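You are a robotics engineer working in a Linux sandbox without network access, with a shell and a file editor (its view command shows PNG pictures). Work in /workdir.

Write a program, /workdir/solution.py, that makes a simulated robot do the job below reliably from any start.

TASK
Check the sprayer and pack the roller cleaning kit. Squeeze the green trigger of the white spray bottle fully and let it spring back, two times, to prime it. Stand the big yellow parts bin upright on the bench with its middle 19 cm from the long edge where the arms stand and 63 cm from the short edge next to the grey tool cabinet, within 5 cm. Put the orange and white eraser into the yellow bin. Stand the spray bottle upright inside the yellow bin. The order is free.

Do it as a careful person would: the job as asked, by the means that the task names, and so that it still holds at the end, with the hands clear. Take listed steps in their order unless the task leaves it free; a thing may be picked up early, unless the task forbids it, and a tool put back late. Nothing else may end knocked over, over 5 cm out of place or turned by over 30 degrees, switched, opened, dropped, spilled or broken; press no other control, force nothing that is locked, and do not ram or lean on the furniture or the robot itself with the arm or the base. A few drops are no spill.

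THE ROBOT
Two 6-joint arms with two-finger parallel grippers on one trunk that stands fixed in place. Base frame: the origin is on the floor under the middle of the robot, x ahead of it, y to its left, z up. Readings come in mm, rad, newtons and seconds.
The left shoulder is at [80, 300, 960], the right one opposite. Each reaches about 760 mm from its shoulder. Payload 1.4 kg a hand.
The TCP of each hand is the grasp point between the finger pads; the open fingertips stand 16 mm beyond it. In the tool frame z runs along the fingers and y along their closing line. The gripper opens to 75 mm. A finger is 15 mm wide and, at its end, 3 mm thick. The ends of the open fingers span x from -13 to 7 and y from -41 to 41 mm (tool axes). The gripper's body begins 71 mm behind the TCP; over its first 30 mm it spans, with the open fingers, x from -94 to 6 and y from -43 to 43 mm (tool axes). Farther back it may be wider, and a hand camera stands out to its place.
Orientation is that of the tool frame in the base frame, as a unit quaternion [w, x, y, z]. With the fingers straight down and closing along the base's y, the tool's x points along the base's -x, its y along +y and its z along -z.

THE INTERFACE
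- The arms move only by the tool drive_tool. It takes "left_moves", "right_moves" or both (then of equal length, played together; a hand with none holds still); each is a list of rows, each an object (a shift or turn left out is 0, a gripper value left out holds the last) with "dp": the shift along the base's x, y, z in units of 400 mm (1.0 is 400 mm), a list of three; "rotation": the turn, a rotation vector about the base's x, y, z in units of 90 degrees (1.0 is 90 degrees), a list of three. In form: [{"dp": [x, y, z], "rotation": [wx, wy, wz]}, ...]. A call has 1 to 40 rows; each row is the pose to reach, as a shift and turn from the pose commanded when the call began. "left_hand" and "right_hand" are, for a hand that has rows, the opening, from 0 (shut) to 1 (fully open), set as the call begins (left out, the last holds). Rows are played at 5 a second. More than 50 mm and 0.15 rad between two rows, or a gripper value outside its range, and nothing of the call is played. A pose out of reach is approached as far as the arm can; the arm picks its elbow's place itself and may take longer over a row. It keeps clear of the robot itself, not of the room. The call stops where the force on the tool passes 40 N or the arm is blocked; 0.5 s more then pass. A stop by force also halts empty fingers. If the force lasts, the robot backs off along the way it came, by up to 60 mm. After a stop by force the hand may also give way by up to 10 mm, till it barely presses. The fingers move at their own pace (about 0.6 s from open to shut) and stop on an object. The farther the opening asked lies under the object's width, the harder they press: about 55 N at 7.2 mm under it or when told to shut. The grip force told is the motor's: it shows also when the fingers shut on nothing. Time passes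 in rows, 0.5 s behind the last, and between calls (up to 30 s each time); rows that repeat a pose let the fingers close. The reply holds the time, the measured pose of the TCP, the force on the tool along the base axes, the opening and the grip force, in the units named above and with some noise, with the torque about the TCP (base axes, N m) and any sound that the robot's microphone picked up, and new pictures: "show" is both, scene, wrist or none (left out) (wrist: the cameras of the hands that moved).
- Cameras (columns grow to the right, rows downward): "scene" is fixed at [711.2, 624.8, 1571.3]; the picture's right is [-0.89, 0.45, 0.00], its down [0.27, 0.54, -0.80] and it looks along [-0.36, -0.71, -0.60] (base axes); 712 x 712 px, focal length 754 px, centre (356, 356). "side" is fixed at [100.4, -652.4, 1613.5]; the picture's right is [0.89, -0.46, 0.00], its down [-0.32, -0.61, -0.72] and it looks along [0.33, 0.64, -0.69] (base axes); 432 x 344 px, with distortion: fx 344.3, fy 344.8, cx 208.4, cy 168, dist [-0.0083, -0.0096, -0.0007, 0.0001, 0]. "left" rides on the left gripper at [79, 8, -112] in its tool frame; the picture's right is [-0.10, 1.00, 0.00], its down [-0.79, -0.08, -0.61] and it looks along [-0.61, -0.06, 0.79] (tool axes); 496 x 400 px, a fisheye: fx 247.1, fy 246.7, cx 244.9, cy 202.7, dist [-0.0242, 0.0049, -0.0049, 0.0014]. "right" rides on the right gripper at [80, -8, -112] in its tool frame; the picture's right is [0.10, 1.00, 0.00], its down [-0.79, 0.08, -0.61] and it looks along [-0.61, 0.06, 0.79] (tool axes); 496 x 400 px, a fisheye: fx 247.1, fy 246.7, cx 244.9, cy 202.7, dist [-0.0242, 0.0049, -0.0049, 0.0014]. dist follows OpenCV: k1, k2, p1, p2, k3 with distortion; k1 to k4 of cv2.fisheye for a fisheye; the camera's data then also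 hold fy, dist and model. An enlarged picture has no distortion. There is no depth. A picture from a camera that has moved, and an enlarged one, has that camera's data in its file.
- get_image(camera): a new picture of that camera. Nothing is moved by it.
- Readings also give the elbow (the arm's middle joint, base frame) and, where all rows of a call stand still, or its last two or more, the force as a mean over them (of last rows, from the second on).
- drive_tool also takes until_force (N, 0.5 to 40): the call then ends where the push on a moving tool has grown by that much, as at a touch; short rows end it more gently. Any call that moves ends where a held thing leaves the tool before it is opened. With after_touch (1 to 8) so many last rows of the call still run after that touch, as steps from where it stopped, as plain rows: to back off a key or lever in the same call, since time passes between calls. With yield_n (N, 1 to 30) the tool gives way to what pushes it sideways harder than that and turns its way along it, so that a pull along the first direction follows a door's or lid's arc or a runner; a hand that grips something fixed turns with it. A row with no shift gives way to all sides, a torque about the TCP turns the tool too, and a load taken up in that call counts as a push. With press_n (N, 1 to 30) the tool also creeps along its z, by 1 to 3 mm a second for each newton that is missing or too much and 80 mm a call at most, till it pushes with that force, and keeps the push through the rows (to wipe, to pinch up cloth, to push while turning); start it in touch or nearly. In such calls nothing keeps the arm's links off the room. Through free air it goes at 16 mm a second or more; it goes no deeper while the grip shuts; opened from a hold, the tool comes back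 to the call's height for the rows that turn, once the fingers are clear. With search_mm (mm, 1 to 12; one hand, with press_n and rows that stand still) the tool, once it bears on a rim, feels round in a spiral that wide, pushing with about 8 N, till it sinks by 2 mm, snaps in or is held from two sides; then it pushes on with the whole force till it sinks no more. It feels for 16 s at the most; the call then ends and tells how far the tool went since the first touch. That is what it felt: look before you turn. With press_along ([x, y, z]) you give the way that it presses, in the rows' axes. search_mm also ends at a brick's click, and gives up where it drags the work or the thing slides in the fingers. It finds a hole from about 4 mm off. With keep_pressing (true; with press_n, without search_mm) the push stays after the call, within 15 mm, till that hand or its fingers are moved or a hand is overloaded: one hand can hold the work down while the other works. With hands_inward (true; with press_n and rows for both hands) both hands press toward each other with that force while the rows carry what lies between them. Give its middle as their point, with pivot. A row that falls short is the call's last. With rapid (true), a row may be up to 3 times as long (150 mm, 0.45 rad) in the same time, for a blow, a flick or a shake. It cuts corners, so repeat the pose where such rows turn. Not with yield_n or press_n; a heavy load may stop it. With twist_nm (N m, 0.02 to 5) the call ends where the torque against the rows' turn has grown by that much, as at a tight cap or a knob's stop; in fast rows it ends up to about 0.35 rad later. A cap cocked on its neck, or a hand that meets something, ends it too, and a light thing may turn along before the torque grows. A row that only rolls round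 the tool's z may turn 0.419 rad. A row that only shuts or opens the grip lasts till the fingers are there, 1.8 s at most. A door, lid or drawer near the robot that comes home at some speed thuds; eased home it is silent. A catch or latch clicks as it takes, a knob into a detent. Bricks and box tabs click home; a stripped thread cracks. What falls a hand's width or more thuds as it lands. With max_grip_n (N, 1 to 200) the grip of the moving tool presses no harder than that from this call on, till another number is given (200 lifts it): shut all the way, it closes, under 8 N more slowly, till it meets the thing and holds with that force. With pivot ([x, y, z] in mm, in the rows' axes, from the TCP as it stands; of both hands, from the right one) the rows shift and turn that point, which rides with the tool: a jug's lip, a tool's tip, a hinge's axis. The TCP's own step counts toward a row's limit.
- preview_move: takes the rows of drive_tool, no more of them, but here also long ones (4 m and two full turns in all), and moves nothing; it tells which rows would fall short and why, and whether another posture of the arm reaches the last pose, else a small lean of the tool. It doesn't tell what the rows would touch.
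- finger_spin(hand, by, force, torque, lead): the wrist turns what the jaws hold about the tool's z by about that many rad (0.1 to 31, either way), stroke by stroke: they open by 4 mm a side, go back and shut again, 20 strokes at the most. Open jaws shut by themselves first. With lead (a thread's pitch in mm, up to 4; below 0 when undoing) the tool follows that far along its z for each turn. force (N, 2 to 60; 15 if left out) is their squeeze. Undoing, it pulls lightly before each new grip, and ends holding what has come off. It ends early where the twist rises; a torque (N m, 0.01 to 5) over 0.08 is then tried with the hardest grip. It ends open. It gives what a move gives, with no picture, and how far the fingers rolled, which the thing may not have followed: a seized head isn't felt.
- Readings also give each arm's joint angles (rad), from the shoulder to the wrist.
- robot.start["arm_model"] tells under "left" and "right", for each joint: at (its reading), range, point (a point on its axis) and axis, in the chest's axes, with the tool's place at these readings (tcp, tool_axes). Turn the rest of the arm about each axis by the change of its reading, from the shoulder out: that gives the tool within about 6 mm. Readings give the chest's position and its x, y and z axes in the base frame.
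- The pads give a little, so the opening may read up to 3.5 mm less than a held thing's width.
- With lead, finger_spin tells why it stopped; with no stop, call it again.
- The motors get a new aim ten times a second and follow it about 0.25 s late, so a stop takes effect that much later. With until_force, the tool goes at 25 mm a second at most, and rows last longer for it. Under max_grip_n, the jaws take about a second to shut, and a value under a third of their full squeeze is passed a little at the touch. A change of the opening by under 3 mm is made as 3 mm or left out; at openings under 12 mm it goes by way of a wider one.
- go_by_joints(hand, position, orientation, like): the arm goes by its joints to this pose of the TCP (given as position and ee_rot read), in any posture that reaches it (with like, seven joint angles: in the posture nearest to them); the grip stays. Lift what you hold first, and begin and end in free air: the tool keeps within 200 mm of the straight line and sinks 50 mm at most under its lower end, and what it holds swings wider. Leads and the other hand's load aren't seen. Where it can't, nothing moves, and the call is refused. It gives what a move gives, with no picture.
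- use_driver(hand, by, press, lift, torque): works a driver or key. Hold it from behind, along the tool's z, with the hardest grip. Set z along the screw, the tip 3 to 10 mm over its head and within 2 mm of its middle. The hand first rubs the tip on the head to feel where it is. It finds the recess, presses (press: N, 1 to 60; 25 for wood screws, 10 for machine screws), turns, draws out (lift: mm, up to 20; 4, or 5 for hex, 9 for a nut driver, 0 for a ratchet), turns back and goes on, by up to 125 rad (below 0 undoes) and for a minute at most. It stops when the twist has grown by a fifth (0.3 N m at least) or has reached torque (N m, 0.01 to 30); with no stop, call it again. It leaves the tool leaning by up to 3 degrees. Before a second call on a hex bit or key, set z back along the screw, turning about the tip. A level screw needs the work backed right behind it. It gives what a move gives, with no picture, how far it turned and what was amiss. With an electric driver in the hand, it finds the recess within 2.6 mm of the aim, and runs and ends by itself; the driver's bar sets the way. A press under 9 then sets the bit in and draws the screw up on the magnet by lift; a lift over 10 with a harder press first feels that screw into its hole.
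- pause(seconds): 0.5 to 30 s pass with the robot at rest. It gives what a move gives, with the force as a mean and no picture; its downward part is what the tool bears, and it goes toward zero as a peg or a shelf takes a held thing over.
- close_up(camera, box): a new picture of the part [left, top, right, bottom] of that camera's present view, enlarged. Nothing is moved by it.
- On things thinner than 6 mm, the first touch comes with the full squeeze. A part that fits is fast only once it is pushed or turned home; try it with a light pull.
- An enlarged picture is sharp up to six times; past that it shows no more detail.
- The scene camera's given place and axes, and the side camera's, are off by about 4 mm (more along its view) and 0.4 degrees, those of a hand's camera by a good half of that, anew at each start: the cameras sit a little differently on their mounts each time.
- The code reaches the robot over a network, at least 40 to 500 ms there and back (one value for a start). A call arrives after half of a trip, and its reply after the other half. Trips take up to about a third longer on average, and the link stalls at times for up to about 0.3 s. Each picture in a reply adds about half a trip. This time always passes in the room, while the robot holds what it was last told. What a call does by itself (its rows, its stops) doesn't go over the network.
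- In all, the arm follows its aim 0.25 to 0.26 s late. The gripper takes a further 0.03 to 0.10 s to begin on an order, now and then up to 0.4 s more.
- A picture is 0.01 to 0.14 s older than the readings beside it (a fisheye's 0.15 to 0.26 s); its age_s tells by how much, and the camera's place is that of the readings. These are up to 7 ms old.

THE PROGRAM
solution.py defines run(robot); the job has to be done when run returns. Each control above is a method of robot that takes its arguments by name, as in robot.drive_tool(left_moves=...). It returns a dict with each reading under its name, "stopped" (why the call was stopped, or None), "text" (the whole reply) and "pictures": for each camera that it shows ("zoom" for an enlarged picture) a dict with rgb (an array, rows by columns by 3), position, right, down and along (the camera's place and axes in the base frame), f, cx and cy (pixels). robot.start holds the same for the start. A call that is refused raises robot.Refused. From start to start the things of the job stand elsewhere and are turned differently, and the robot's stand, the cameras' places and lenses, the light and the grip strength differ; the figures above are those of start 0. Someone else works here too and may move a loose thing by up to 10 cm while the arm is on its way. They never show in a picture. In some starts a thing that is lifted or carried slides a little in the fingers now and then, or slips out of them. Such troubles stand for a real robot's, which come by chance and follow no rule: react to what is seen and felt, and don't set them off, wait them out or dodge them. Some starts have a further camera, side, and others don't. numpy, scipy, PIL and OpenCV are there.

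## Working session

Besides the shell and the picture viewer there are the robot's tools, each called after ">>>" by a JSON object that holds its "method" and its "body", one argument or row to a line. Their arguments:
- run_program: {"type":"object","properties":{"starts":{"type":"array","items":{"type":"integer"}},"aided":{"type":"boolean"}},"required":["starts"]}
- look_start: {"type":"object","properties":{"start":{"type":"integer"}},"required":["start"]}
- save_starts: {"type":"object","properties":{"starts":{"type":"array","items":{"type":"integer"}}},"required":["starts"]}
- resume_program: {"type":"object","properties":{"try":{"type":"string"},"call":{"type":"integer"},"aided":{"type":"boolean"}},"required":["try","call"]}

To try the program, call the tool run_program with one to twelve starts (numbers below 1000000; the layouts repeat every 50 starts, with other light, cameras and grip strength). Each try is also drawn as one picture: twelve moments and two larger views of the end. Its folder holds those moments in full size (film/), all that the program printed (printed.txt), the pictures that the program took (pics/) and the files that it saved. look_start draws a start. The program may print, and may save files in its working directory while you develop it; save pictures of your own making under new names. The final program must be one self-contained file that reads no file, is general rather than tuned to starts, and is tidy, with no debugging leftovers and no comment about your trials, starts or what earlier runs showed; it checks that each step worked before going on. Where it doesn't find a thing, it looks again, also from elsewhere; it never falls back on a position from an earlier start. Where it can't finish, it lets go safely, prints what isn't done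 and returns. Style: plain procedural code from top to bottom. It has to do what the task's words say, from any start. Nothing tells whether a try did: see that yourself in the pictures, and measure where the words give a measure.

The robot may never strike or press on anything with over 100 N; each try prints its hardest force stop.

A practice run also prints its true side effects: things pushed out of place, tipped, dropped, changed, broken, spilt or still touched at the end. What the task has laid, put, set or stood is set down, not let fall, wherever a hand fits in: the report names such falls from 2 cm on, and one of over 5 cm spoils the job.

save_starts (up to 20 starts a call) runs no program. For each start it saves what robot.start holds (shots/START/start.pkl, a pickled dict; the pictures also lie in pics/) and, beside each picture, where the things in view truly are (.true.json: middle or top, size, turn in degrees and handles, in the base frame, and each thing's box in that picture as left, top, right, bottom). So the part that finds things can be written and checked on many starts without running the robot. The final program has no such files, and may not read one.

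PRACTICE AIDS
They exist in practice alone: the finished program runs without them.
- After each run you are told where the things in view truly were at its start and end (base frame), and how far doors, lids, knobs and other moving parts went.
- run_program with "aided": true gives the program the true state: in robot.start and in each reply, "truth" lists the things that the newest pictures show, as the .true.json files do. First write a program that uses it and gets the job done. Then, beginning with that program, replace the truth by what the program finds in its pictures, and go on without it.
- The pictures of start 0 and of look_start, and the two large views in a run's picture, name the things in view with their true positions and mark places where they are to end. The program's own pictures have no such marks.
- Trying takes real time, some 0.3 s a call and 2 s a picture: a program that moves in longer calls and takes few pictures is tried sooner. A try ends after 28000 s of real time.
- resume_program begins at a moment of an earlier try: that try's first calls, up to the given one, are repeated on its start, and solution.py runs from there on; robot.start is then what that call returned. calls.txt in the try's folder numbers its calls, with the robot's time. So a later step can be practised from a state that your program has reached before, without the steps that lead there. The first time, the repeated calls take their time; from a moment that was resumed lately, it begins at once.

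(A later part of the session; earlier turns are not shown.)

```bash
cd /workdir; ls; ls runs | tail -12; wc -l src/*; grep -n "" runs/029_start281/dbg.txt | tail -50 | cut -c1-220
```

```text
build.py
casts.pkl
dev.py
dump.py
e1.py
ed.py
exlib.py
fall_test.py
final_v1.py
geo.py
geo_0.pkl
geo_out.txt
geo_real.pkl
kin.py
mont.py
pics
rect.py
runs
shots
showfit.py
sol_dbg_keep.py
solution.py
src
src_old1
src_v3
src_v4
src_v5
src_v6
src_v7
start0
summ.py
t1.py
t10.py
t11.py
t12.py
t13.py
t14.py
t15.py
t16.py
t17.py
t18.py
t19.py
t2.py
t20.py
t21.py
t22.py
t3.py
t30.py
t31.py
t32.py
t33.py
t34.py
t35.py
t36.py
t37.py
t4.py
t40.py
t41.py
t42.py
t43.pkl
t43.py
t44.py
t45.py
t46.py
t5.py
t50.py
t51.py
t52.py
t53.py
t6.py
t7.py
t8.py
t9.py
tab.py
v
028_start1
028_start15
028_start2
028_start3
029_start120
029_start256
029_start262
029_start266
029_start275
029_start277
029_start281
029_start70
   53 src/dbg.py
   98 src/p1_head.py
  115 src/p2_models.py
  291 src/p3_vision.py
  232 src/p4_arm.py
  213 src/p5_look.py
  675 src/p6_steps.py
 1677 total
167:    t223 l [ 561.  -23. 1099.] err [-4.8  3.  -6.4] [1.8 1.5 0.2] lead [ -3.   1. 107.] F [-6.  4. -8.] op 32.5  
168:  #52 SEAT s 0.65 [-3.9  0.5 -3.3] [-0.   5.3  0.7] grip [1. 0.] T [543, -33] y144.0 t6 z905.0
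169:    t225 l [ 569.  -28. 1099.] err [ 3.4 -2.3 13.6] [-0.9 -1.2  0. ] lead [-7.  4. 94.] F [-0.  0. -5.] op 32.5  
170:    t227 l [ 566.  -27. 1083.] err [ 0.1 -0.7 -2. ] [-0.3 -0.3 -0.1] lead [-4.  3. 95.] F [ 0.  0. -4.] op 32.5  
171:    t230 l [ 566.  -27. 1056.] err [ 0.  -1.1 16.6] [-0.6 -1.1 -0.1] lead [-2.  2. 82.] F [-0.  0. -2.] op 32.5  
172:    t233 l [ 564.  -28. 1053.] err [-1.1 -0.5 -2.9] [ 0.7  0.1 -0. ] lead [1. 0. 3.] F [-1. -0.  0.] op 32.5  
173:  #53 REST [-1.1 -1.6 -5.3] T [549, -40] y144.0 t8 z861.0
174:    t234 l [ 564.  -28. 1053.] err [-0.1 -0.2 -0.1] [-0.  -0.  -0.2] lead [0. 0. 0.] F [-0. -0. -0.] op 32.5  
175:    t236 l [ 564.  -28. 1052.]  lead [1. 1. 1.] F [ 0.  0. -0.] op 67.5  
176:  #54 left sprayer [578.  -78.4 848.8] y-39 lean [ 0.6 -0.5] s 0.82 T [554, -69] y145.0 t4 z862.0
177:TROUBLE the sprayer is not where it was seen
178:    t238 l [ 495.   26. 1043.] err [ 1.5 -1.8 -4.6] [0.3 0.3 0.1] lead [-2.  2.  5.] F [ 2. -3. -0.] op 67.5  
179:    t242 l [ 280.  216. 1066.] err [ 0.6 -0.9 -3.8] [ 0.1  0.2 -0.4] lead [-1.  1.  4.] F [ 0. -1. -2.] op 67.5  
180:  #55 right bin [505.4 -15.1 865.2] y144 lean [-1.7  1.1] s 0.94 T [519, -28] y-129.0 t0 z860.0
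181:  #57 scene sprayer [544.5 -54.  860. ] y-34 lean [-0. -0.] s 0.88 T [549, -60] y146.0 t0 z864.0
182:  #58 right bin [505.5 -15.2 865.1] y144 lean [-1.7  1. ] s 0.94 T [519, -28] y-129.0 t0 z860.0
183:free spot (-38, -16) 12
184:easiest sprayer 11.944262763132656 (array([ -6.,   0., 206.]), array([1., 0., 0.]))
185:    t247 l [ 465.    1. 1071.] err [0.2 1.1 4.8] [-0.9  0.2  0.2] lead [-0. -1. -5.] F [1. 1. 3.] op 67.5  
186:    t248 l [ 465.    1. 1070.]  lead [-0. -1. -5.] F [ 0. -0.  1.] op 67.5  
187:  #59 left sprayer [572.5 -61.8 837. ] y-34 lean [2.1 0.4] s 0.92 T [549, -60] y146.0 t0 z864.0
188:  home_in 15 off [27.6  8.  28. ] [-0.4  1.9 -0.7]
189:    t251 l [ 490.   -8. 1041.] err [-2.8  1.2 -2.2] [ 0.7  0.3 -0.1] lead [ 3. -1.  2.] F [-4.  2. -0.] op 67.5  
190:  #60 left sprayer [571.5 -59.  840.6] y-34 lean [3.1 0. ] s 0.89 T [549, -60] y146.0 t0 z864.0
191:  home_in 15 off [-5.9  2.   0.4] [-0.2  0.5 -0.7]
192:  home_in 4 off [-8.   2.1 55.4] [-0.2  0.5 -0.7]
193:    t253 l [ 535.  -36. 1049.] err [-2.3  0.4  2.7] [ 0.1 -0.9 -0.2] lead [ 2. -0. -3.] F [-3.  1. -0.] op 67.5  
194:  #61 left sprayer [569.8 -59.1 843.7] y-34 lean [ 3.6 -0.4] s 0.86 T [549, -60] y146.0 t0 z864.0
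195:  home_in 4 off [-0.5  0.2  0.7] [ 0.3  1.3 -0.5]
196:    t255 l [ 563.  -55. 1053.] err [-2.1  0.6  3.6] [-0.  -0.9 -0. ] lead [ 2. -1. -4.] F [-4.  2. -1.] op 67.5  
197:    t256 l [ 564.  -56. 1050.] err [-0.6 -0.6 -0.1] [0.  0.1 0.1] lead [ 3.  0. -3.] F [-4.  3. -0.] op 67.5  
198:  #62 SEAT s 0.68 [-2.2  0.3 -0.2] [0.6 4.  0.4] grip [1. 0.] T [549, -60] y146.0 t0 z864.0
199:    t259 l [ 564.  -56. 1049.]  lead [ 2.  0. -3.] F [-5.  3. -1.] op 32.7  
200:    t262 l [ 564.  -56. 1052.] err [0.  0.  3.1] [-0.8 -0.4  0. ] lead [ 1. -1. 99.] F [-1.  0. -7.] op 32.7  
201:    t265 l [ 565.  -56. 1072.] err [  0.3   0.1 -14.8] [0.5 1.5 0.1] lead [ -3.   2. 118.] F [ -0.  -1. -11.] op 32.7  
202:    t266 l [ 566.  -56. 1085.] err [ 1.3  0.1 -1.9] [ 0.5  0.5 -0. ] lead [ -6.   3. 120.] F [  4.  -3. -10.] op 32.7  
203:  #63 SEAT s 0.59 [-4.  -0.  -1.7] [-0.1  4.7  0.2] grip [1. 0.] T [551, -59] y146.0 t2 z894.0
204:    t268 l [ 566.  -28. 1067.] err [  1.3  -2.2 -12. ] [0.7 1.9 0.2] lead [ -3.   3. 112.] F [ 5. -4. -7.] op 32.7  
205:    t270 l [ 564.  -27. 1080.] err [-0.1 -0.7  0.8] [-0.   0.3  0.2] lead [ -5.   5. 112.] F [ 5. -4. -6.] op 32.7  
206:    t273 l [ 564.  -27. 1052.] err [-0.5 -0.8 18.8] [-0.9 -1.4  0.1] lead [ 3. -1. 80.] F [ 1. -1. -3.] op 32.7  
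207:    t276 l [ 563.  -27. 1050.] err [-0.7 -0.4 -2.5] [ 0.4  0.3 -0.1] lead [1. 0. 2.] F [ 2. -2.  2.] op 32.7  
208:  #64 REST [-1.2 -1.2 -2.7] T [550, -29] y142.0 t2 z863.0
209:    t277 l [ 563.  -27. 1050.] err [-0.2 -0.2  0.1] [ 0.1 -0.   0.1] lead [ 0.  0. -0.] F [1. 0. 0.] op 32.7  
210:    t279 l [ 563.  -28. 1050.]  lead [ 0.  0. -0.] F [0. 0. 0.] op 67.6  
211:  #65 left sprayer [571.2 -27.2 843.4] y-38 lean [ 6.5 -2.2] s 0.69 T [554, -28] y142.0 t0 z864.0
212:    t282 l [ 498.   31. 1045.] err [ 1.8 -1.4 -4.7] [0.6 0.5 0.1] lead [-2.  1.  5.] F [ 3. -2.  1.] op 67.6  
213:    t285 l [ 281.  215. 1067.] err [ 1.3 -1.6 -3.2] [ 0.1  0.2 -0.5] lead [-1.  2.  3.] F [ 0.  1. -2.] op 67.6  
214:  #67 scene sprayer [548.9 -21.6 860. ] y-38 lean [-0. -0.] s 0.89 T [554, -28] y142.0 t0 z864.0
215:  #68 right bin [505.6 -14.7 865.8] y144 lean [-1.7  1.1] s 0.95 T [519, -28] y-129.0 t0 z860.0
216:  #69 look bin T [519, -28] y-129.0 t0 z860.0 sprayer T [554, -28] y142.0 t0 z864.0 eraser T [472, 14] y-38.0 t0 z864.0
```

```bash
cd /workdir; cat src/p6_steps.py
```

```text
# ---------------------------------------------------------------- taking and setting down

LIFT = 38.0


def easiest(cell, name, grips, stops):
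    """The first of the left hand's grips that leaves ample room, else the one that leaves most; and that room."""
    pose, best = cell["places"][name], (None, -np.inf)
    for grip in grips:
        room = ease(cell["arms"]["left"], [backed(pose @ grip, stops[0][0]), pose @ grip], obstacles_but(cell, name))
        best = best_of([best, (grip, room)])
        if room > 15:
            break
    note('easiest', name, best[1], None if best[0] is None else (best[0][:3, 3], best[0][:3, 2]))  #DBG
    return best


def choose_grip(cell, name, grips, stops):
    grip, room = easiest(cell, name, grips, stops)
    if room < 0:
        raise Failed(f"the {name} is out of reach")
    return grip


def reach_for(cell, hand, name, grip, opening, stops):
    """Bring the open fingers round a thing. stops: where to look, as mm short of the grip and mm of error allowed."""
    travel(cell, hand, backed(cell["places"][name] @ grip, stops[0][0]))
    set_fingers(cell, hand, opening)
    target = home_in(cell, hand, name, [(backed(grip, short), allowed) for short, allowed in stops], grip)
    cell["engaged"][hand] = True
    go(cell, hand, [target], 12, stops[-1][1] * 0.6)
    if not near(tool_now(cell, hand), target, 12):
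        raise Failed(f"the {hand} hand did not get to the {name}")


def take(cell, hand, name, opening, widths, load_n):
    """Shut the fingers on a thing and lift it a little. Gives the readings at which it stood."""
    width = set_fingers(cell, hand, 0)
    if not widths[0] < width < widths[1]:
        set_fingers(cell, hand, opening)
        raise Failed(f"the fingers did not close on the {name}")
    stood = tool_now(cell, hand)
    cell["holds"][hand] = {"name": name, "widths": widths, "opening": opening, "way back": [stood]}
    if load_n:
        bear(cell, hand, load_n)
    carry(cell, hand, [shifted(stood, LIFT * UP)], 10, 8)
    return stood


def holding(cell, hand):
    hold = cell["holds"][hand]
    return hold is not None and hold["widths"][0] < opening_now(cell, hand) < hold["widths"][1]


def check_hold(cell, hand):
    if not holding(cell, hand):
        raise Failed(f"the {cell['holds'][hand]['name']} slipped in the fingers")


def carry(cell, hand, poses, step=20.0, within=None):
    cell["holds"][hand]["way back"][:0] = poses[::-1]
    go(cell, hand, poses, step, within)
    check_hold(cell, hand)


def set_down(cell, hand, rest):
    """Lower the held thing past where it should rest at these readings, hand its weight over and let go."""
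    past = 6 + 2 * cell["loads"][hand]
    go(cell, hand, [shifted(rest, (past + 8) * UP)], 12, 5)
    follow(cell, hand, [shifted(rest, -past * UP)], 7, False)
    bear(cell, hand, 0.0)
    note_rest(cell, hand, rest)  #DBG
    let_go(cell, hand)


def let_go(cell, hand):
    bear(cell, hand, 0.0)
    set_fingers(cell, hand, cell["holds"][hand]["opening"])
    cell["holds"][hand] = None


def withdraw(cell, hand, distance=90.0):
    go(cell, hand, [backed(tool_now(cell, hand), distance)], 18)
    cell["engaged"][hand] = False


def turned_along(arm, stood, before, after):
    """The readings that keep a held thing upright when it goes from one resting pose to another.

    The hand droops in the arm's plane, so its readings have to allow for that plane's turn.
    """
    moved = after @ np.linalg.inv(before) @ stood
    droops = [turn(DROOP * forward(arm, inverse(arm, pose)[0])[2][3]) for pose in (stood, moved)]
    axes = droops[1].T @ moved[:3, :3] @ stood[:3, :3].T @ droops[0] @ stood[:3, :3]
    return make_pose(moved[:3, 3], axes)


def on_bench(pose):
    return make_pose([pose[0, 3], pose[1, 3], BENCH_Z], turn(UP * heading(pose[:3, 0])))


# ---------------------------------------------------------------- the bench

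def find_long_edge(views):
    """A pose on the long edge with x across the bench, from pictures that agree on it; else None."""
    points = []
    for view in views:
        line = long_edge_in(view)
        if line is not None:
            middle, along, _ = line
            points += ([middle - 200 * along, middle + 200 * along] if view["tool"] is None
                       else [foot_on(line, view["tool"][:3, 3])])
    while len(points) >= 2:
        x, y, _ = np.array(points).T
        slope, offset = np.polyfit(y, x, 1)
        misses = np.abs(x - offset - slope * y)
        if misses.max() < 12:
            return make_pose([offset, 0, BENCH_Z], turn(UP * heading([1, -slope])))
        points.pop(misses.argmax())
    return None


def find_short_edge(cell, along):
    """A point of the bench's right-hand end, or None, as the right hand sees it from a place by the long edge.

    The bin in the same picture shows how the hand truly stands.
    """
    lookouts = [cell["bench"] @ make_pose([across, along, 180], hand_axes(-22, 70)) for across in range(10, -240, -30)]
    travel(cell, "right", best_of([(pose, min(10, ease(cell["arms"]["right"], [pose]))) for pose in lookouts])[0])
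    view = look(cell, "right")
    tuck(cell, "right")
    known = locate(cell, "bin")
    seen, score = fit_near(view, BIN, known, 4.0, 8.0)
    if score > 0.85 and alike(BIN, seen, known, 55, 12):
        view = trued(view, seen, known)
    line = short_edge_in(view, cell["bench"])
    note('short edge: bin score', score, (seen - known)[:3, 3], line)  #DBG
    return None if line is None else foot_on(line, known[:3, 3])


def find_goal(cell):
    """Find the bench's two edges and measure the bin's place from them."""
    bench = find_long_edge(cell["first views"].values())
    if bench is None:
        bench = find_long_edge([look(cell, camera) for camera in cell["first views"]])
    if bench is None:
        raise Failed("the bench's long edge was not found")
    cell["bench"] = bench
    for lookout in (-480, -580, -400, -660):
        end = find_short_edge(cell, lookout)
        if end is not None:
            along = apply(np.linalg.inv(bench), end)[1] + GOAL_FROM_SHORT_EDGE
            cell["mark"] = bench @ make_pose([GOAL_FROM_LONG_EDGE, along, 0])
            cell["goal"] = packing_place(cell, cell["mark"][:3, 3])
            note('short edge', end, 'GOAL', cell['goal'][:3, 3])  #DBG
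            tuck(cell, "right")
            return
    raise Failed("the bench's short edge was not found")


# ---------------------------------------------------------------- the sprayer

def sprayer_grip(azimuth, along, height):
    """A level grip in the sprayer's frame, with the fingertips a little past its neck."""
    return backed(make_pose([along, 0, height], hand_axes(azimuth, 0)), 6)


TRIGGER_GRIPS = [sprayer_grip(azimuth, 14.5, 200) for azimuth in (90, -90)]
SIDE_GRIPS = [sprayer_grip(azimuth, 0, 200) for azimuth in (90, -90)]
END_GRIPS = [sprayer_grip(azimuth, 0, 206) for azimuth in (0, 180)]
SPRAYER_STOPS = [(90, 15), (35, 4)]
COLLAR_WIDTHS = (28, 37)
SPRAYER_WEIGHT_N = 6.5
RIGHTING_LIFT = 60.0
SPRAYER_SPOTS = [(across, along, 0) for across in (140, 195) for along in (420, 490, 560)]  # in the bench's frame


def working_room(cell, pose):
    """How freely the left hand can both squeeze the sprayer and take it lengthwise, with the other work clear."""
    arm, obstacles = cell["arms"]["left"], obstacles_but(cell, "sprayer")
    rooms = [max(ease(arm, [backed(pose @ grip, SPRAYER_STOPS[0][0]), pose @ grip], obstacles) for grip in grips)
             for grips in (TRIGGER_GRIPS, END_GRIPS)]
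    gaps = [level_gap(pose, cell["places"]["eraser"]) - 150, level_gap(pose, cell["goal"]) - 380]
    return min(*rooms, min(gaps) / 3)


def take_sprayer(cell, grip):
    opening = 52 if abs(grip[1, 2]) > 0.5 else 68
    reach_for(cell, "left", "sprayer", grip, opening, SPRAYER_STOPS)
    note_seat(cell, grip)  #DBG
    stood = take(cell, "left", "sprayer", opening, COLLAR_WIDTHS, SPRAYER_WEIGHT_N)
    note_seat(cell, grip)  #DBG
    level = cell["places"]["sprayer"] @ grip
    return stood if near(stood, level, 18) else level


def leave_sprayer(cell, grip):
    """Draw the open hand away from the standing sprayer, by the way that it is seen to stand."""
    tool = tool_now(cell, "left")
    seen = see_from_hand(cell, "left", "sprayer", tool @ np.linalg.inv(grip), 3.0, 40)
    cell["places"]["sprayer"] = on_bench(levelled(seen, tool[:3, 3]))
    go(cell, "left", [aim(tool, seen, backed(grip, short)) for short in (15, SPRAYER_STOPS[0][0])], 14)
    cell["engaged"]["left"] = False


def park_sprayer(cell):
    """Stand the sprayer aside, turned so that the left hand can reach both its trigger and its collar."""
    arm, before = cell["arms"]["left"], on_bench(cell["places"]["sprayer"])
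    grip = choose_grip(cell, "sprayer", END_GRIPS + SIDE_GRIPS, SPRAYER_STOPS)
    wrist = inverse(arm, before @ grip)[0][4]
    options = []
    for spot, swing in itertools.product(apply(cell["bench"], SPRAYER_SPOTS), (-45, 45)):
        after = make_pose(spot, turn(UP * (bearing(cell, "left", spot) + swing - heading(grip[:3, 2]))))
        twist = abs(inverse(arm, after @ grip)[0][4] - wrist)
        options.append((min(working_room(cell, after), 12) - 2 * twist - level_gap(after, before) / 200, after))
    after = max(options, key=lambda option: option[0])[1]
    note('park at', after[:3, 3], heading(after[:3, 0]), [round(o[0]) for o in options])  #DBG
    stood = take_sprayer(cell, grip)
    rest = turned_along(arm, stood, on_bench(cell["places"]["sprayer"]), after)
    carry(cell, "left", [shifted(rest, LIFT * UP)], 16)
    note_seat(cell, grip)  #DBG
    set_down(cell, "left", rest)
    leave_sprayer(cell, grip)


def righting_way(pose, rise, azimuth, spot):
    """Poses of a fallen sprayer whose neck is raised and swung to an azimuth while its middle is drawn over a spot."""
    middle, swing, way = apply(pose, 100 * UP), wrap(azimuth - heading(pose[:3, 2])), []
    for part in np.linspace(0, 1, 10):
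        axes = turn(UP * part * swing) @ turn(np.cross(pose[:3, 2], UP) * part * rise) @ pose[:3, :3]
        x, y, _ = middle + part * (spot - middle) - 100 * axes[:, 2]
        way.append(make_pose([x, y, BENCH_Z + FALLEN_AXIS * np.cos(np.radians(part * rise))], axes))
    return way


def leaned(cell, tool, angle):
    """A pose of the left hand, turned so that its fingers point so much farther out from the shoulder."""
    return make_pose(tool[:3, 3], turn(angle * direction(bearing(cell, "left", tool[:3, 3]) - 90)) @ tool[:3, :3])


def plan_righting(cell):
    """A grip from above, the hand's way and the end pose that stand the fallen sprayer up, or first turn it round."""
    arm, pose, obstacles = cell["arms"]["left"], cell["places"]["sprayer"], obstacles_but(cell, "sprayer")
    above = min(SIDE_GRIPS, key=lambda grip: (pose @ grip)[2, 2])
    spots = sorted(apply(cell["bench"], SPRAYER_SPOTS), key=lambda spot: np.linalg.norm(spot - pose[:3, 3]))
    for roll, rise, swings in ((0, 90 + 2 * DROOP, (0, 30, -30)), (180, 0, (85, -85))):
        grip = above @ make_pose([0, 0, 0], turn(UP * roll))
        for angle, spot, swing in itertools.product((10, 20, 30), spots, swings):
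            way = righting_way(pose, rise, bearing(cell, "left", spot) + swing, spot)
            first, *tools = (leaned(cell, step @ grip, angle * (1 - step[2, 2] ** 2)) for step in way)
            tools = [shifted(tool, RIGHTING_LIFT * UP) for tool in tools]
            if ease(arm, [backed(first, SPRAYER_STOPS[0][0]), first] + tools, obstacles) > 7:
                note('righting', roll, rise, angle, swing, spot, heading(pose[:3, 2]))  #DBG
                return np.linalg.inv(way[0]) @ first, tools, way[-1]
    raise Failed("the fallen sprayer is out of reach")


def grip_as_seen(cell, grip):
    """The grip that the left hand now has on the sprayer, which may have swung between the pads."""
    tool = tool_now(cell, "left")
    poses = [tool @ make_pose([0, 0, 0], turn([0, swing, 0])) @ np.linalg.inv(grip) for swing in range(-40, 41, 10)]
    view = look_closely(cell, "left", apply(poses[4], SPRAYER["middle"]), 2.2 * SPRAYER["radius"])
    pose, score = best_of([fit(view, SPRAYER, pose, 5.0, 10.0) for pose in poses])
    note_fit(cell, 'sprayer', view, pose, score)  #DBG
    if score < 0.6:
        raise Failed("the sprayer is not seen in the fingers")
    return np.linalg.inv(pose) @ tool


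def right_sprayer(cell):
    """Take the fallen sprayer by its neck and swing it up, or round, with its foot trailing on the bench."""
    grip, way, after = plan_righting(cell)
    take_sprayer(cell, grip)
    carry(cell, "left", way, 14, 15)
    if is_upright(after):
        grip = grip_as_seen(cell, grip)
        note('held at', grip[:3, 3], grip[:3, 2] * 57)  #DBG
        twist = wrap(heading(way[-1][:3, 2]) - heading((after @ grip)[:3, 2]))
        set_down(cell, "left", make_pose(after[:3, 3] + SAG * UP, turn(UP * twist) @ after[:3, :3]) @ grip)
        leave_sprayer(cell, grip)
    else:
        set_down(cell, "left", shifted(way[-1], -RIGHTING_LIFT * UP))
        withdraw(cell, "left")
    tuck(cell, "left")


def find_sprayer(cell):
    """Find the sprayer, and stand it up if it has fallen over."""
    for _ in range(3):
        if is_upright(locate(cell, "sprayer")):
            return
        right_sprayer(cell)
    raise Failed("the fallen sprayer could not be stood up")


def trigger_pulled(cell, grip):
    """How far the trigger is pulled, in degrees, from the left hand's picture."""
    pose = tool_now(cell, "left") @ np.linalg.inv(grip)
    view = look_closely(cell, "left", apply(pose, SPRAYER["middle"]), 1.7 * SPRAYER["radius"])
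    scores = {pulled: fit(view, sprayer_model(pulled), pose, 2.0, 3.0)[1] for pulled in (0, 10, 20)}
    note('trigger', [round(float(f), 2) for f in scores.values()], _ST.get('cleaner spray trigger', {}).get('now'))  #DBG
    return max(scores, key=scores.get)


def prime_sprayer(cell):
    """Pinch trigger and collar together, to the stop, and let the trigger spring back, twice in all."""
    for needed in (5, 5, 2):
        if working_room(cell, cell["places"]["sprayer"]) < needed:
            park_sprayer(cell)
    grip = choose_grip(cell, "sprayer", TRIGGER_GRIPS, SPRAYER_STOPS)
    reach_for(cell, "left", "sprayer", grip, 75, SPRAYER_STOPS)
    while cell["squeezes"] < SQUEEZES:
        width = set_fingers(cell, "left", 0, 7)
        clicked = "click" in str(cell["now"].get("heard"))
        full = clicked or (45 < width < 54 and trigger_pulled(cell, grip) == 20)
        trigger_pulled(cell, grip)  #DBG
        set_fingers(cell, "left", 75, 7)
        if not full:
            raise Failed("the trigger was not pulled fully")
        cell["squeezes"] += 1
        if trigger_pulled(cell, grip) > 0:
            raise Failed("the trigger has not sprung back")
    leave_sprayer(cell, grip)


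# ---------------------------------------------------------------- the bin

def wall_grip(middle, azimuth, dip, early):
    """A grip on a wall of the bin, so many mm before the middle of its rim, leaning along the wall."""
< truncated lines 331-351 >
...ke_pose(ahead * direction(azimuth) + UP * 1.5 - tips, axes)


ERASER_LAY = make_pose([63, 0, 3], turn(UP * 180)) @ eraser_grip(0, 56)
ERASER_GATE = make_pose([62, 0, 110], hand_axes(180, 48))
BIN_APPROACH = shifted(ERASER_GATE, [95, 0, 30])
BIN_LOOKOUT = make_pose([90, 0, 195], hand_axes(180, 40, 90))
OVER_FRONT = 116.0


def sprayer_way(spot):
    """The tool's poses in the bin's frame from beside the low front, over it, to the sprayer's standing on a spot."""
    feet = [(215, -75, LIFT), (195, -28, OVER_FRONT), (110, 0, OVER_FRONT), (30, spot[1] / 2, OVER_FRONT),
            (*spot, 50), (*spot, 3)]
    return [make_pose(foot, turn(UP * 180)) @ END_GRIPS[0] for foot in feet]


def packing_room(cell, pose):
    """How freely the left hand can pack the bin at this pose."""
    ways = (sprayer_way((-55, 0)), [BIN_LOOKOUT], [BIN_APPROACH, ERASER_GATE, ERASER_LAY])
    return min(ease(cell["arms"]["left"], [pose @ step for step in way]) for way in ways)


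def packing_place(cell, middle):
    """The bin's pose at its place: low front toward the left arm, and as little nearer to that as packing needs."""
    facing = bearing(cell, "left", middle) + 180
    for nearer in range(6, 27, 4):
        pose = make_pose(middle + nearer * direction(facing), turn(UP * facing))
        if packing_room(cell, pose) > 21:
            break
    note('nearer', nearer, middle)  #DBG
    return pose


def bin_way(before, after, twist):
    """Poses of the bin from one place to another, turning by twist degrees on the way."""
    return [make_pose(before[:3, 3] + part * (after - before)[:3, 3], turn(UP * part * twist) @ before[:3, :3])
            for part in np.linspace(0, 1, 7)]


def free_grips(cell, pose, room):
    """The numbers of the wall grips that leave the right arm this much room to take or leave the bin at a pose."""
    arm, obstacles = cell["arms"]["right"], obstacles_but(cell, "bin")
    return {number for number, grip in enumerate(WALL_GRIPS)
            if ease(arm, [backed(pose @ grip, BIN_STOPS[0][0]), pose @ grip], obstacles) > room}


def bin_targets(cell):
    """Poses to bring the bin to, with their grips: at its goal, then at stages ever more changes of grip from there."""
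    goal, onward = cell["goal"], set()
    for swing in (0, 12, -12, 24, -24, 36):
        end = goal @ make_pose([0, 0, 0], turn(UP * swing))
        if packing_room(cell, end) > min(8, packing_room(cell, goal) - 1):
            grips = free_grips(cell, end, 5)
            onward |= grips
            yield end, grips
    stages = [shifted(goal, cell["bench"][:3, :3] @ [-50, along, 0]) @ make_pose([0, 0, 0], turn(UP * (15 + swing)))
              for swing in sorted(range(180, -180, -15), key=abs) for along in (-115, -230)]
    waiting = ((stage, free_grips(cell, stage, 9)) for stage in stages)
    for _ in range(3):
        later, reached = [], set()
        for stage, grips in waiting:
            if not grips & onward:
                later.append((stage, grips))
            elif not alike(BIN, stage, cell["places"]["bin"], 30, 12):
                reached |= grips
                yield stage, grips
        waiting, onward = later, reached


def plan_bin_move(cell):
    """A grip and a way for the first of the fewest moves that bring the bin to its goal, facing the left arm."""
    arm, before = cell["arms"]["right"], on_bench(cell["places"]["bin"])
    at_hand = free_grips(cell, before, 3)
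    for end, grips in bin_targets(cell):
        way = bin_way(before, end, wrap(heading(end[:3, 0]) - heading(before[:3, 0])))
        for grip in (WALL_GRIPS[number] for number in sorted(grips & at_hand)):
            if ease(arm, [shifted(pose @ grip, LIFT * UP) for pose in way[::-1]], obstacles_but(cell, "bin")) > 5:
                note('bin plan', [k for k, g in enumerate(WALL_GRIPS) if g is grip], way[-1][:3, 3], heading(way[0][:3, 0]), heading(way[-1][:3, 0]))  #DBG
                return grip, way
    raise Failed("no way was found to move the bin")


def bin_is_placed(cell):
    pose = on_bench(cell["places"]["bin"])
    return level_gap(pose, cell["goal"]) < 20 and level_gap(pose, cell["mark"]) < 35 and packing_room(cell, pose) > 0


def move_bin(cell):
    """Take the bin by a side wall with the right hand, carry it to its goal or a stage nearer, and look at it."""
    grip, way = plan_bin_move(cell)
    reach_for(cell, "right", "bin", grip, 50, BIN_STOPS)
    before = on_bench(cell["places"]["bin"])
    stood = take(cell, "right", "bin", 40, WALL_WIDTHS, BIN_WEIGHT_N)
    twist = wrap(heading(way[1][:3, 0]) - heading(way[0][:3, 0])) * (len(way) - 1)
    twist += wrap(heading(way[0][:3, 0]) - heading(before[:3, 0]))
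    rests = [turned_along(cell["arms"]["right"], stood, before, pose) for pose in bin_way(before, way[-1], twist)]
    carry(cell, "right", [shifted(rest, LIFT * UP) for rest in rests[1:]], 20)
    set_down(cell, "right", rests[-1])
    withdraw(cell, "right", 85)
    seen = see_from_hand(cell, "right", "bin", way[-1])
    cell["places"]["bin"] = on_bench(levelled(seen, tool_now(cell, "right")[:3, 3]))
    tuck(cell, "right")


def place_bin(cell):
    """Move the bin until it is seen at its place. From then on the resting right hand keeps it in view."""
    for _ in range(5):
        if bin_is_placed(cell):
            cell["watched"] = see_from_hand(cell, "right", "bin", cell["places"]["bin"])
            return
        move_bin(cell)
    raise Failed("the bin could not be stood at its place")


def bin_has_stayed(cell):
    return cell["watched"] is not None and glimpse(cell, "right", "bin", cell["watched"], 0.5, 12) is not None


def check_bin(cell):
    if not bin_has_stayed(cell):
        raise Failed("the bin has been moved")


# ---------------------------------------------------------------- packing

ERASER_GRIPS = [eraser_grip(azimuth, dip) for azimuths in ((0, 180), (90, -90))
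                for dip in (56, 64, 48, 72) for azimuth in azimuths]
ERASER_STOPS = [(80, 15), (30, 4)]


def is_inside(pose):
    """Whether a pose in the bin's frame is over its floor."""
    return abs(pose[0, 3]) < 105 and abs(pose[1, 3]) < 65


def inspect_bin(cell):
    """Look into the bin with the left hand. Gives the eraser's pose in the bin's frame, or None."""
    pose = on_bench(cell["places"]["bin"])
    travel(cell, "left", pose @ BIN_LOOKOUT)
    about = tool_now(cell, "left")[:3, 3]
    seen = see_from_hand(cell, "left", "bin", pose)
    cell["places"]["bin"] = on_bench(levelled(seen, about))
    view = look_closely(cell, "left", apply(seen, [30, 0, 0]), 130)
    eraser, score = search(view, ERASER, [make_pose(UP * apply(seen, [60, 0, 3])[2])])
    note_fit(cell, 'eraser', view, eraser, score)  #DBG
    if score < 0.45:
        return None
    inside = np.linalg.inv(seen) @ eraser
    middle, camera = apply(inside, ERASER["middle"]), apply(np.linalg.inv(seen), view["position"])
    note('eraser in bin frame raw', inside[:3, 3], heading(inside[:3, 0]))  #DBG
    inside = shifted(inside, (middle - camera) * (BIN_FLOOR - inside[2, 3]) / (middle - camera)[2])
    note('eraser in bin frame', inside[:3, 3], heading(inside[:3, 0]), _inbin())  #DBG
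    return inside if is_inside(inside) else None


def take_eraser(cell):
    """Pick the eraser up and hold it aside, which also clears the bin's place."""
    crowded = level_gap(cell["places"]["eraser"], cell["places"]["sprayer"]) < 160
    if crowded and easiest(cell, "eraser", ERASER_GRIPS, ERASER_STOPS)[1] < 10:
        park_sprayer(cell)
    grip = choose_grip(cell, "eraser", ERASER_GRIPS, ERASER_STOPS)
    widths = (8, 26) if abs(grip[1, 1]) > 0.5 else (57, 66)
    reach_for(cell, "left", "eraser", grip, min(75, widths[1] + 24), ERASER_STOPS)
    take(cell, "left", "eraser", widths[1] + 6, widths, 0.0)
    spot = cell["goal"][:3, 3] + cell["bench"][:3, :3] @ [-105, 315, 0]
    aside = make_pose(spot, turn(UP * (bearing(cell, "left", spot) - 20))) @ eraser_grip(0, 56)
    carry(cell, "left", [shifted(aside, LIFT * UP)])
    cell["holds"]["left"]["way back"] = [shifted(aside, LIFT * UP), aside]


def lay_eraser(cell):
    """Bring the held eraser over the bin's low front and lower it just behind that."""
    check_bin(cell)
    tool = tool_now(cell, "left")
    beside, approach = (cell["places"]["bin"] @ shifted(BIN_APPROACH, shift) for shift in ([30, -80, 0], 0))
    carry(cell, "left", [shifted(tool, UP * (approach - tool)[2, 3]), beside, approach], 28)
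    cell["look into bin"] = True
    rest = home_in(cell, "left", "bin", [(ERASER_GATE, 6)], ERASER_LAY)
    check_hold(cell, "left")
    set_down(cell, "left", rest)
    withdraw(cell, "left", 110)


def free_spot(eraser):
    """Where in the bin the sprayer stands farthest from the eraser and the walls."""
    foot = np.array(ring(52, 29, 6, 0.8))
    spots = list(itertools.product(range(-50, 20, 4), range(-32, 33, 4)))
    gaps = [min(distance_to(ERASER, eraser, foot + [x, y, 0]).min() + 2, x + 50, 0.6 * (38 - abs(y)))
            for x, y in spots]
    note('free spot', spots[int(np.argmax(gaps))], max(gaps))  #DBG
    return spots[int(np.argmax(gaps))]


def sprayer_is_in_bin(cell):
    pose = np.linalg.inv(cell["places"]["bin"]) @ cell["places"]["sprayer"]
    return is_upright(pose) and is_inside(pose)


def pack_sprayer(cell):
    """Take the sprayer lengthwise, bring it in over the low front and stand it behind the eraser."""
    arm, spot, fell_in = cell["arms"]["left"], free_spot(cell["eraser in bin"]), sprayer_is_in_bin(cell)
    if not fell_in and easiest(cell, "sprayer", END_GRIPS, SPRAYER_STOPS)[1] < 3:
        park_sprayer(cell)
    grip = choose_grip(cell, "sprayer", END_GRIPS, SPRAYER_STOPS)
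    stood = take_sprayer(cell, grip)
    before = on_bench(cell["places"]["sprayer"])
    beside, *over, rest = (turned_along(arm, stood, before, cell["places"]["bin"] @ step @ np.linalg.inv(grip))
                           for step in sprayer_way(spot))
    if not fell_in:
        carry(cell, "left", [beside], 18)
        check_bin(cell)
        note_seat(cell, grip)  #DBG
        carry(cell, "left", over, 14, 10)
        note_seat(cell, grip)  #DBG
    set_down(cell, "left", rest)
    leave_sprayer(cell, grip)
    cell["sprayer packed"] = True
    tuck(cell, "left")


# ---------------------------------------------------------------- the job

def get_ready(cell):
    """Draw both hands back from the bench, round what stands near them, and see how the left hand's camera sits."""
    for name in ("bin", "sprayer"):
        found = [spot_with(cell, camera, name, STANDING) for camera in cell["fixed cameras"]]
        pose = best_of(found + [(None, 0.4)])[0]
        if pose is not None:
            cell["places"][name] = pose
    for hand in cell["arms"]:
        go(cell, hand, way_out(cell, hand), 25)
    for azimuth, dip in ((0, -10), (-20, -20), (20, -5)):
        go(cell, "left", [tucked(cell, "left", azimuth, dip)])
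        if measure_mount(cell, "left"):
            break
    go(cell, "left", [tucked(cell, "left")])
    cell["ready"] = True


def work(cell):
    """Do what is still to be done, going by where the things are found to be now."""
    if not cell["ready"]:
        get_ready(cell)
    if not bin_has_stayed(cell):
        cell["watched"] = None
        locate(cell, "bin")
    if cell["goal"] is None:
        find_goal(cell)
    if not holding(cell, "left"):
        find_sprayer(cell)
    if not holding(cell, "left") and not cell["look into bin"]:
        locate(cell, "eraser")
        if cell["squeezes"] < SQUEEZES:
            prime_sprayer(cell)
        take_eraser(cell)
    if cell["watched"] is None:
        place_bin(cell)
    if holding(cell, "left"):
        lay_eraser(cell)
    if cell["eraser in bin"] is None:
        cell["eraser in bin"] = inspect_bin(cell)
    if cell["eraser in bin"] is None:
        cell["look into bin"] = False
        raise Failed("the eraser is not in the bin")
    if not cell["sprayer packed"]:
        check_bin(cell)
        pack_sprayer(cell)
        locate(cell, "sprayer")
    check_bin(cell)
    if not sprayer_is_in_bin(cell):
        cell["sprayer packed"] = False
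        raise Failed("the sprayer does not stand in the bin")
    note_look(cell)  #DBG


def free_hand(cell, hand, keep):
    """Go back the way that the hand came, set down what it holds unless that is to be kept, and draw back."""
    hold = cell["holds"][hand]
    if hold is not None and opening_now(cell, hand) > SHUT:
        *way, rest = hold["way back"]
        if way:
            go(cell, hand, way[np.argmin([level_gap(pose, tool_now(cell, hand)) for pose in way]):], 18)
        hold["way back"] = way[-1:] + [rest]
        if hold["name"] == keep and holding(cell, hand):
            return
        set_down(cell, hand, rest)
    elif hold is not None:
        let_go(cell, hand)
    if cell["engaged"][hand]:
        withdraw(cell, hand)
    tuck(cell, hand)


def run(robot):
    start, hands = robot.start, ("left", "right")
    cell = {"robot": robot, "now": start, "ready": False, "places": {}, "goal": None, "watched": None, "squeezes": 0,
            "look into bin": False, "eraser in bin": None, "sprayer packed": False, "misses": dict.fromkeys(MODELS, 0),
            "arms": {hand: read_arm(start, hand) for hand in hands},
            "mounts": {hand: np.zeros(3) for hand in hands}, "loads": dict.fromkeys(hands, 0.0),
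            "holds": dict.fromkeys(hands), "engaged": dict.fromkeys(hands, False),
            "fixed cameras": [camera for camera in ("scene", "side") if camera in start["pictures"]]}
    cell["commands"] = {hand: tool_now(cell, hand) for hand in hands}
    cell["gains"] = {camera: white_balance(picture["rgb"]) for camera, picture in start["pictures"].items()}
    cell["first views"] = {camera: view_of(cell, camera, picture) for camera, picture in start["pictures"].items()}
    note_begin(cell)  #DBG
    for tries_left in reversed(range(TRIES)):
        try:
            work(cell)
            print("Done: the sprayer is primed and stands, with the eraser, in the bin at its place.")
            return
        except (Failed, robot.Refused) as trouble:
            print(f"Trouble: {trouble}.")
            note('TROUBLE', trouble)  #DBG
        for hand in hands:
            try:
                free_hand(cell, hand, "eraser" if tries_left else None)
            except (Failed, robot.Refused) as trouble:
                print(f"Trouble in drawing back: {trouble}.")
                note('TROUBLE in drawing back', trouble)  #DBG
    steps = {"prime the sprayer": cell["squeezes"] >= SQUEEZES,
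             "stand the bin at its place": cell["watched"] is not None,
             "put the eraser into the bin": cell["eraser in bin"] is not None,
             "stand the sprayer in the bin": cell["sprayer packed"]}
    print("Not done:", ", ".join(step for step, done in steps.items() if not done) or "the last check")
```

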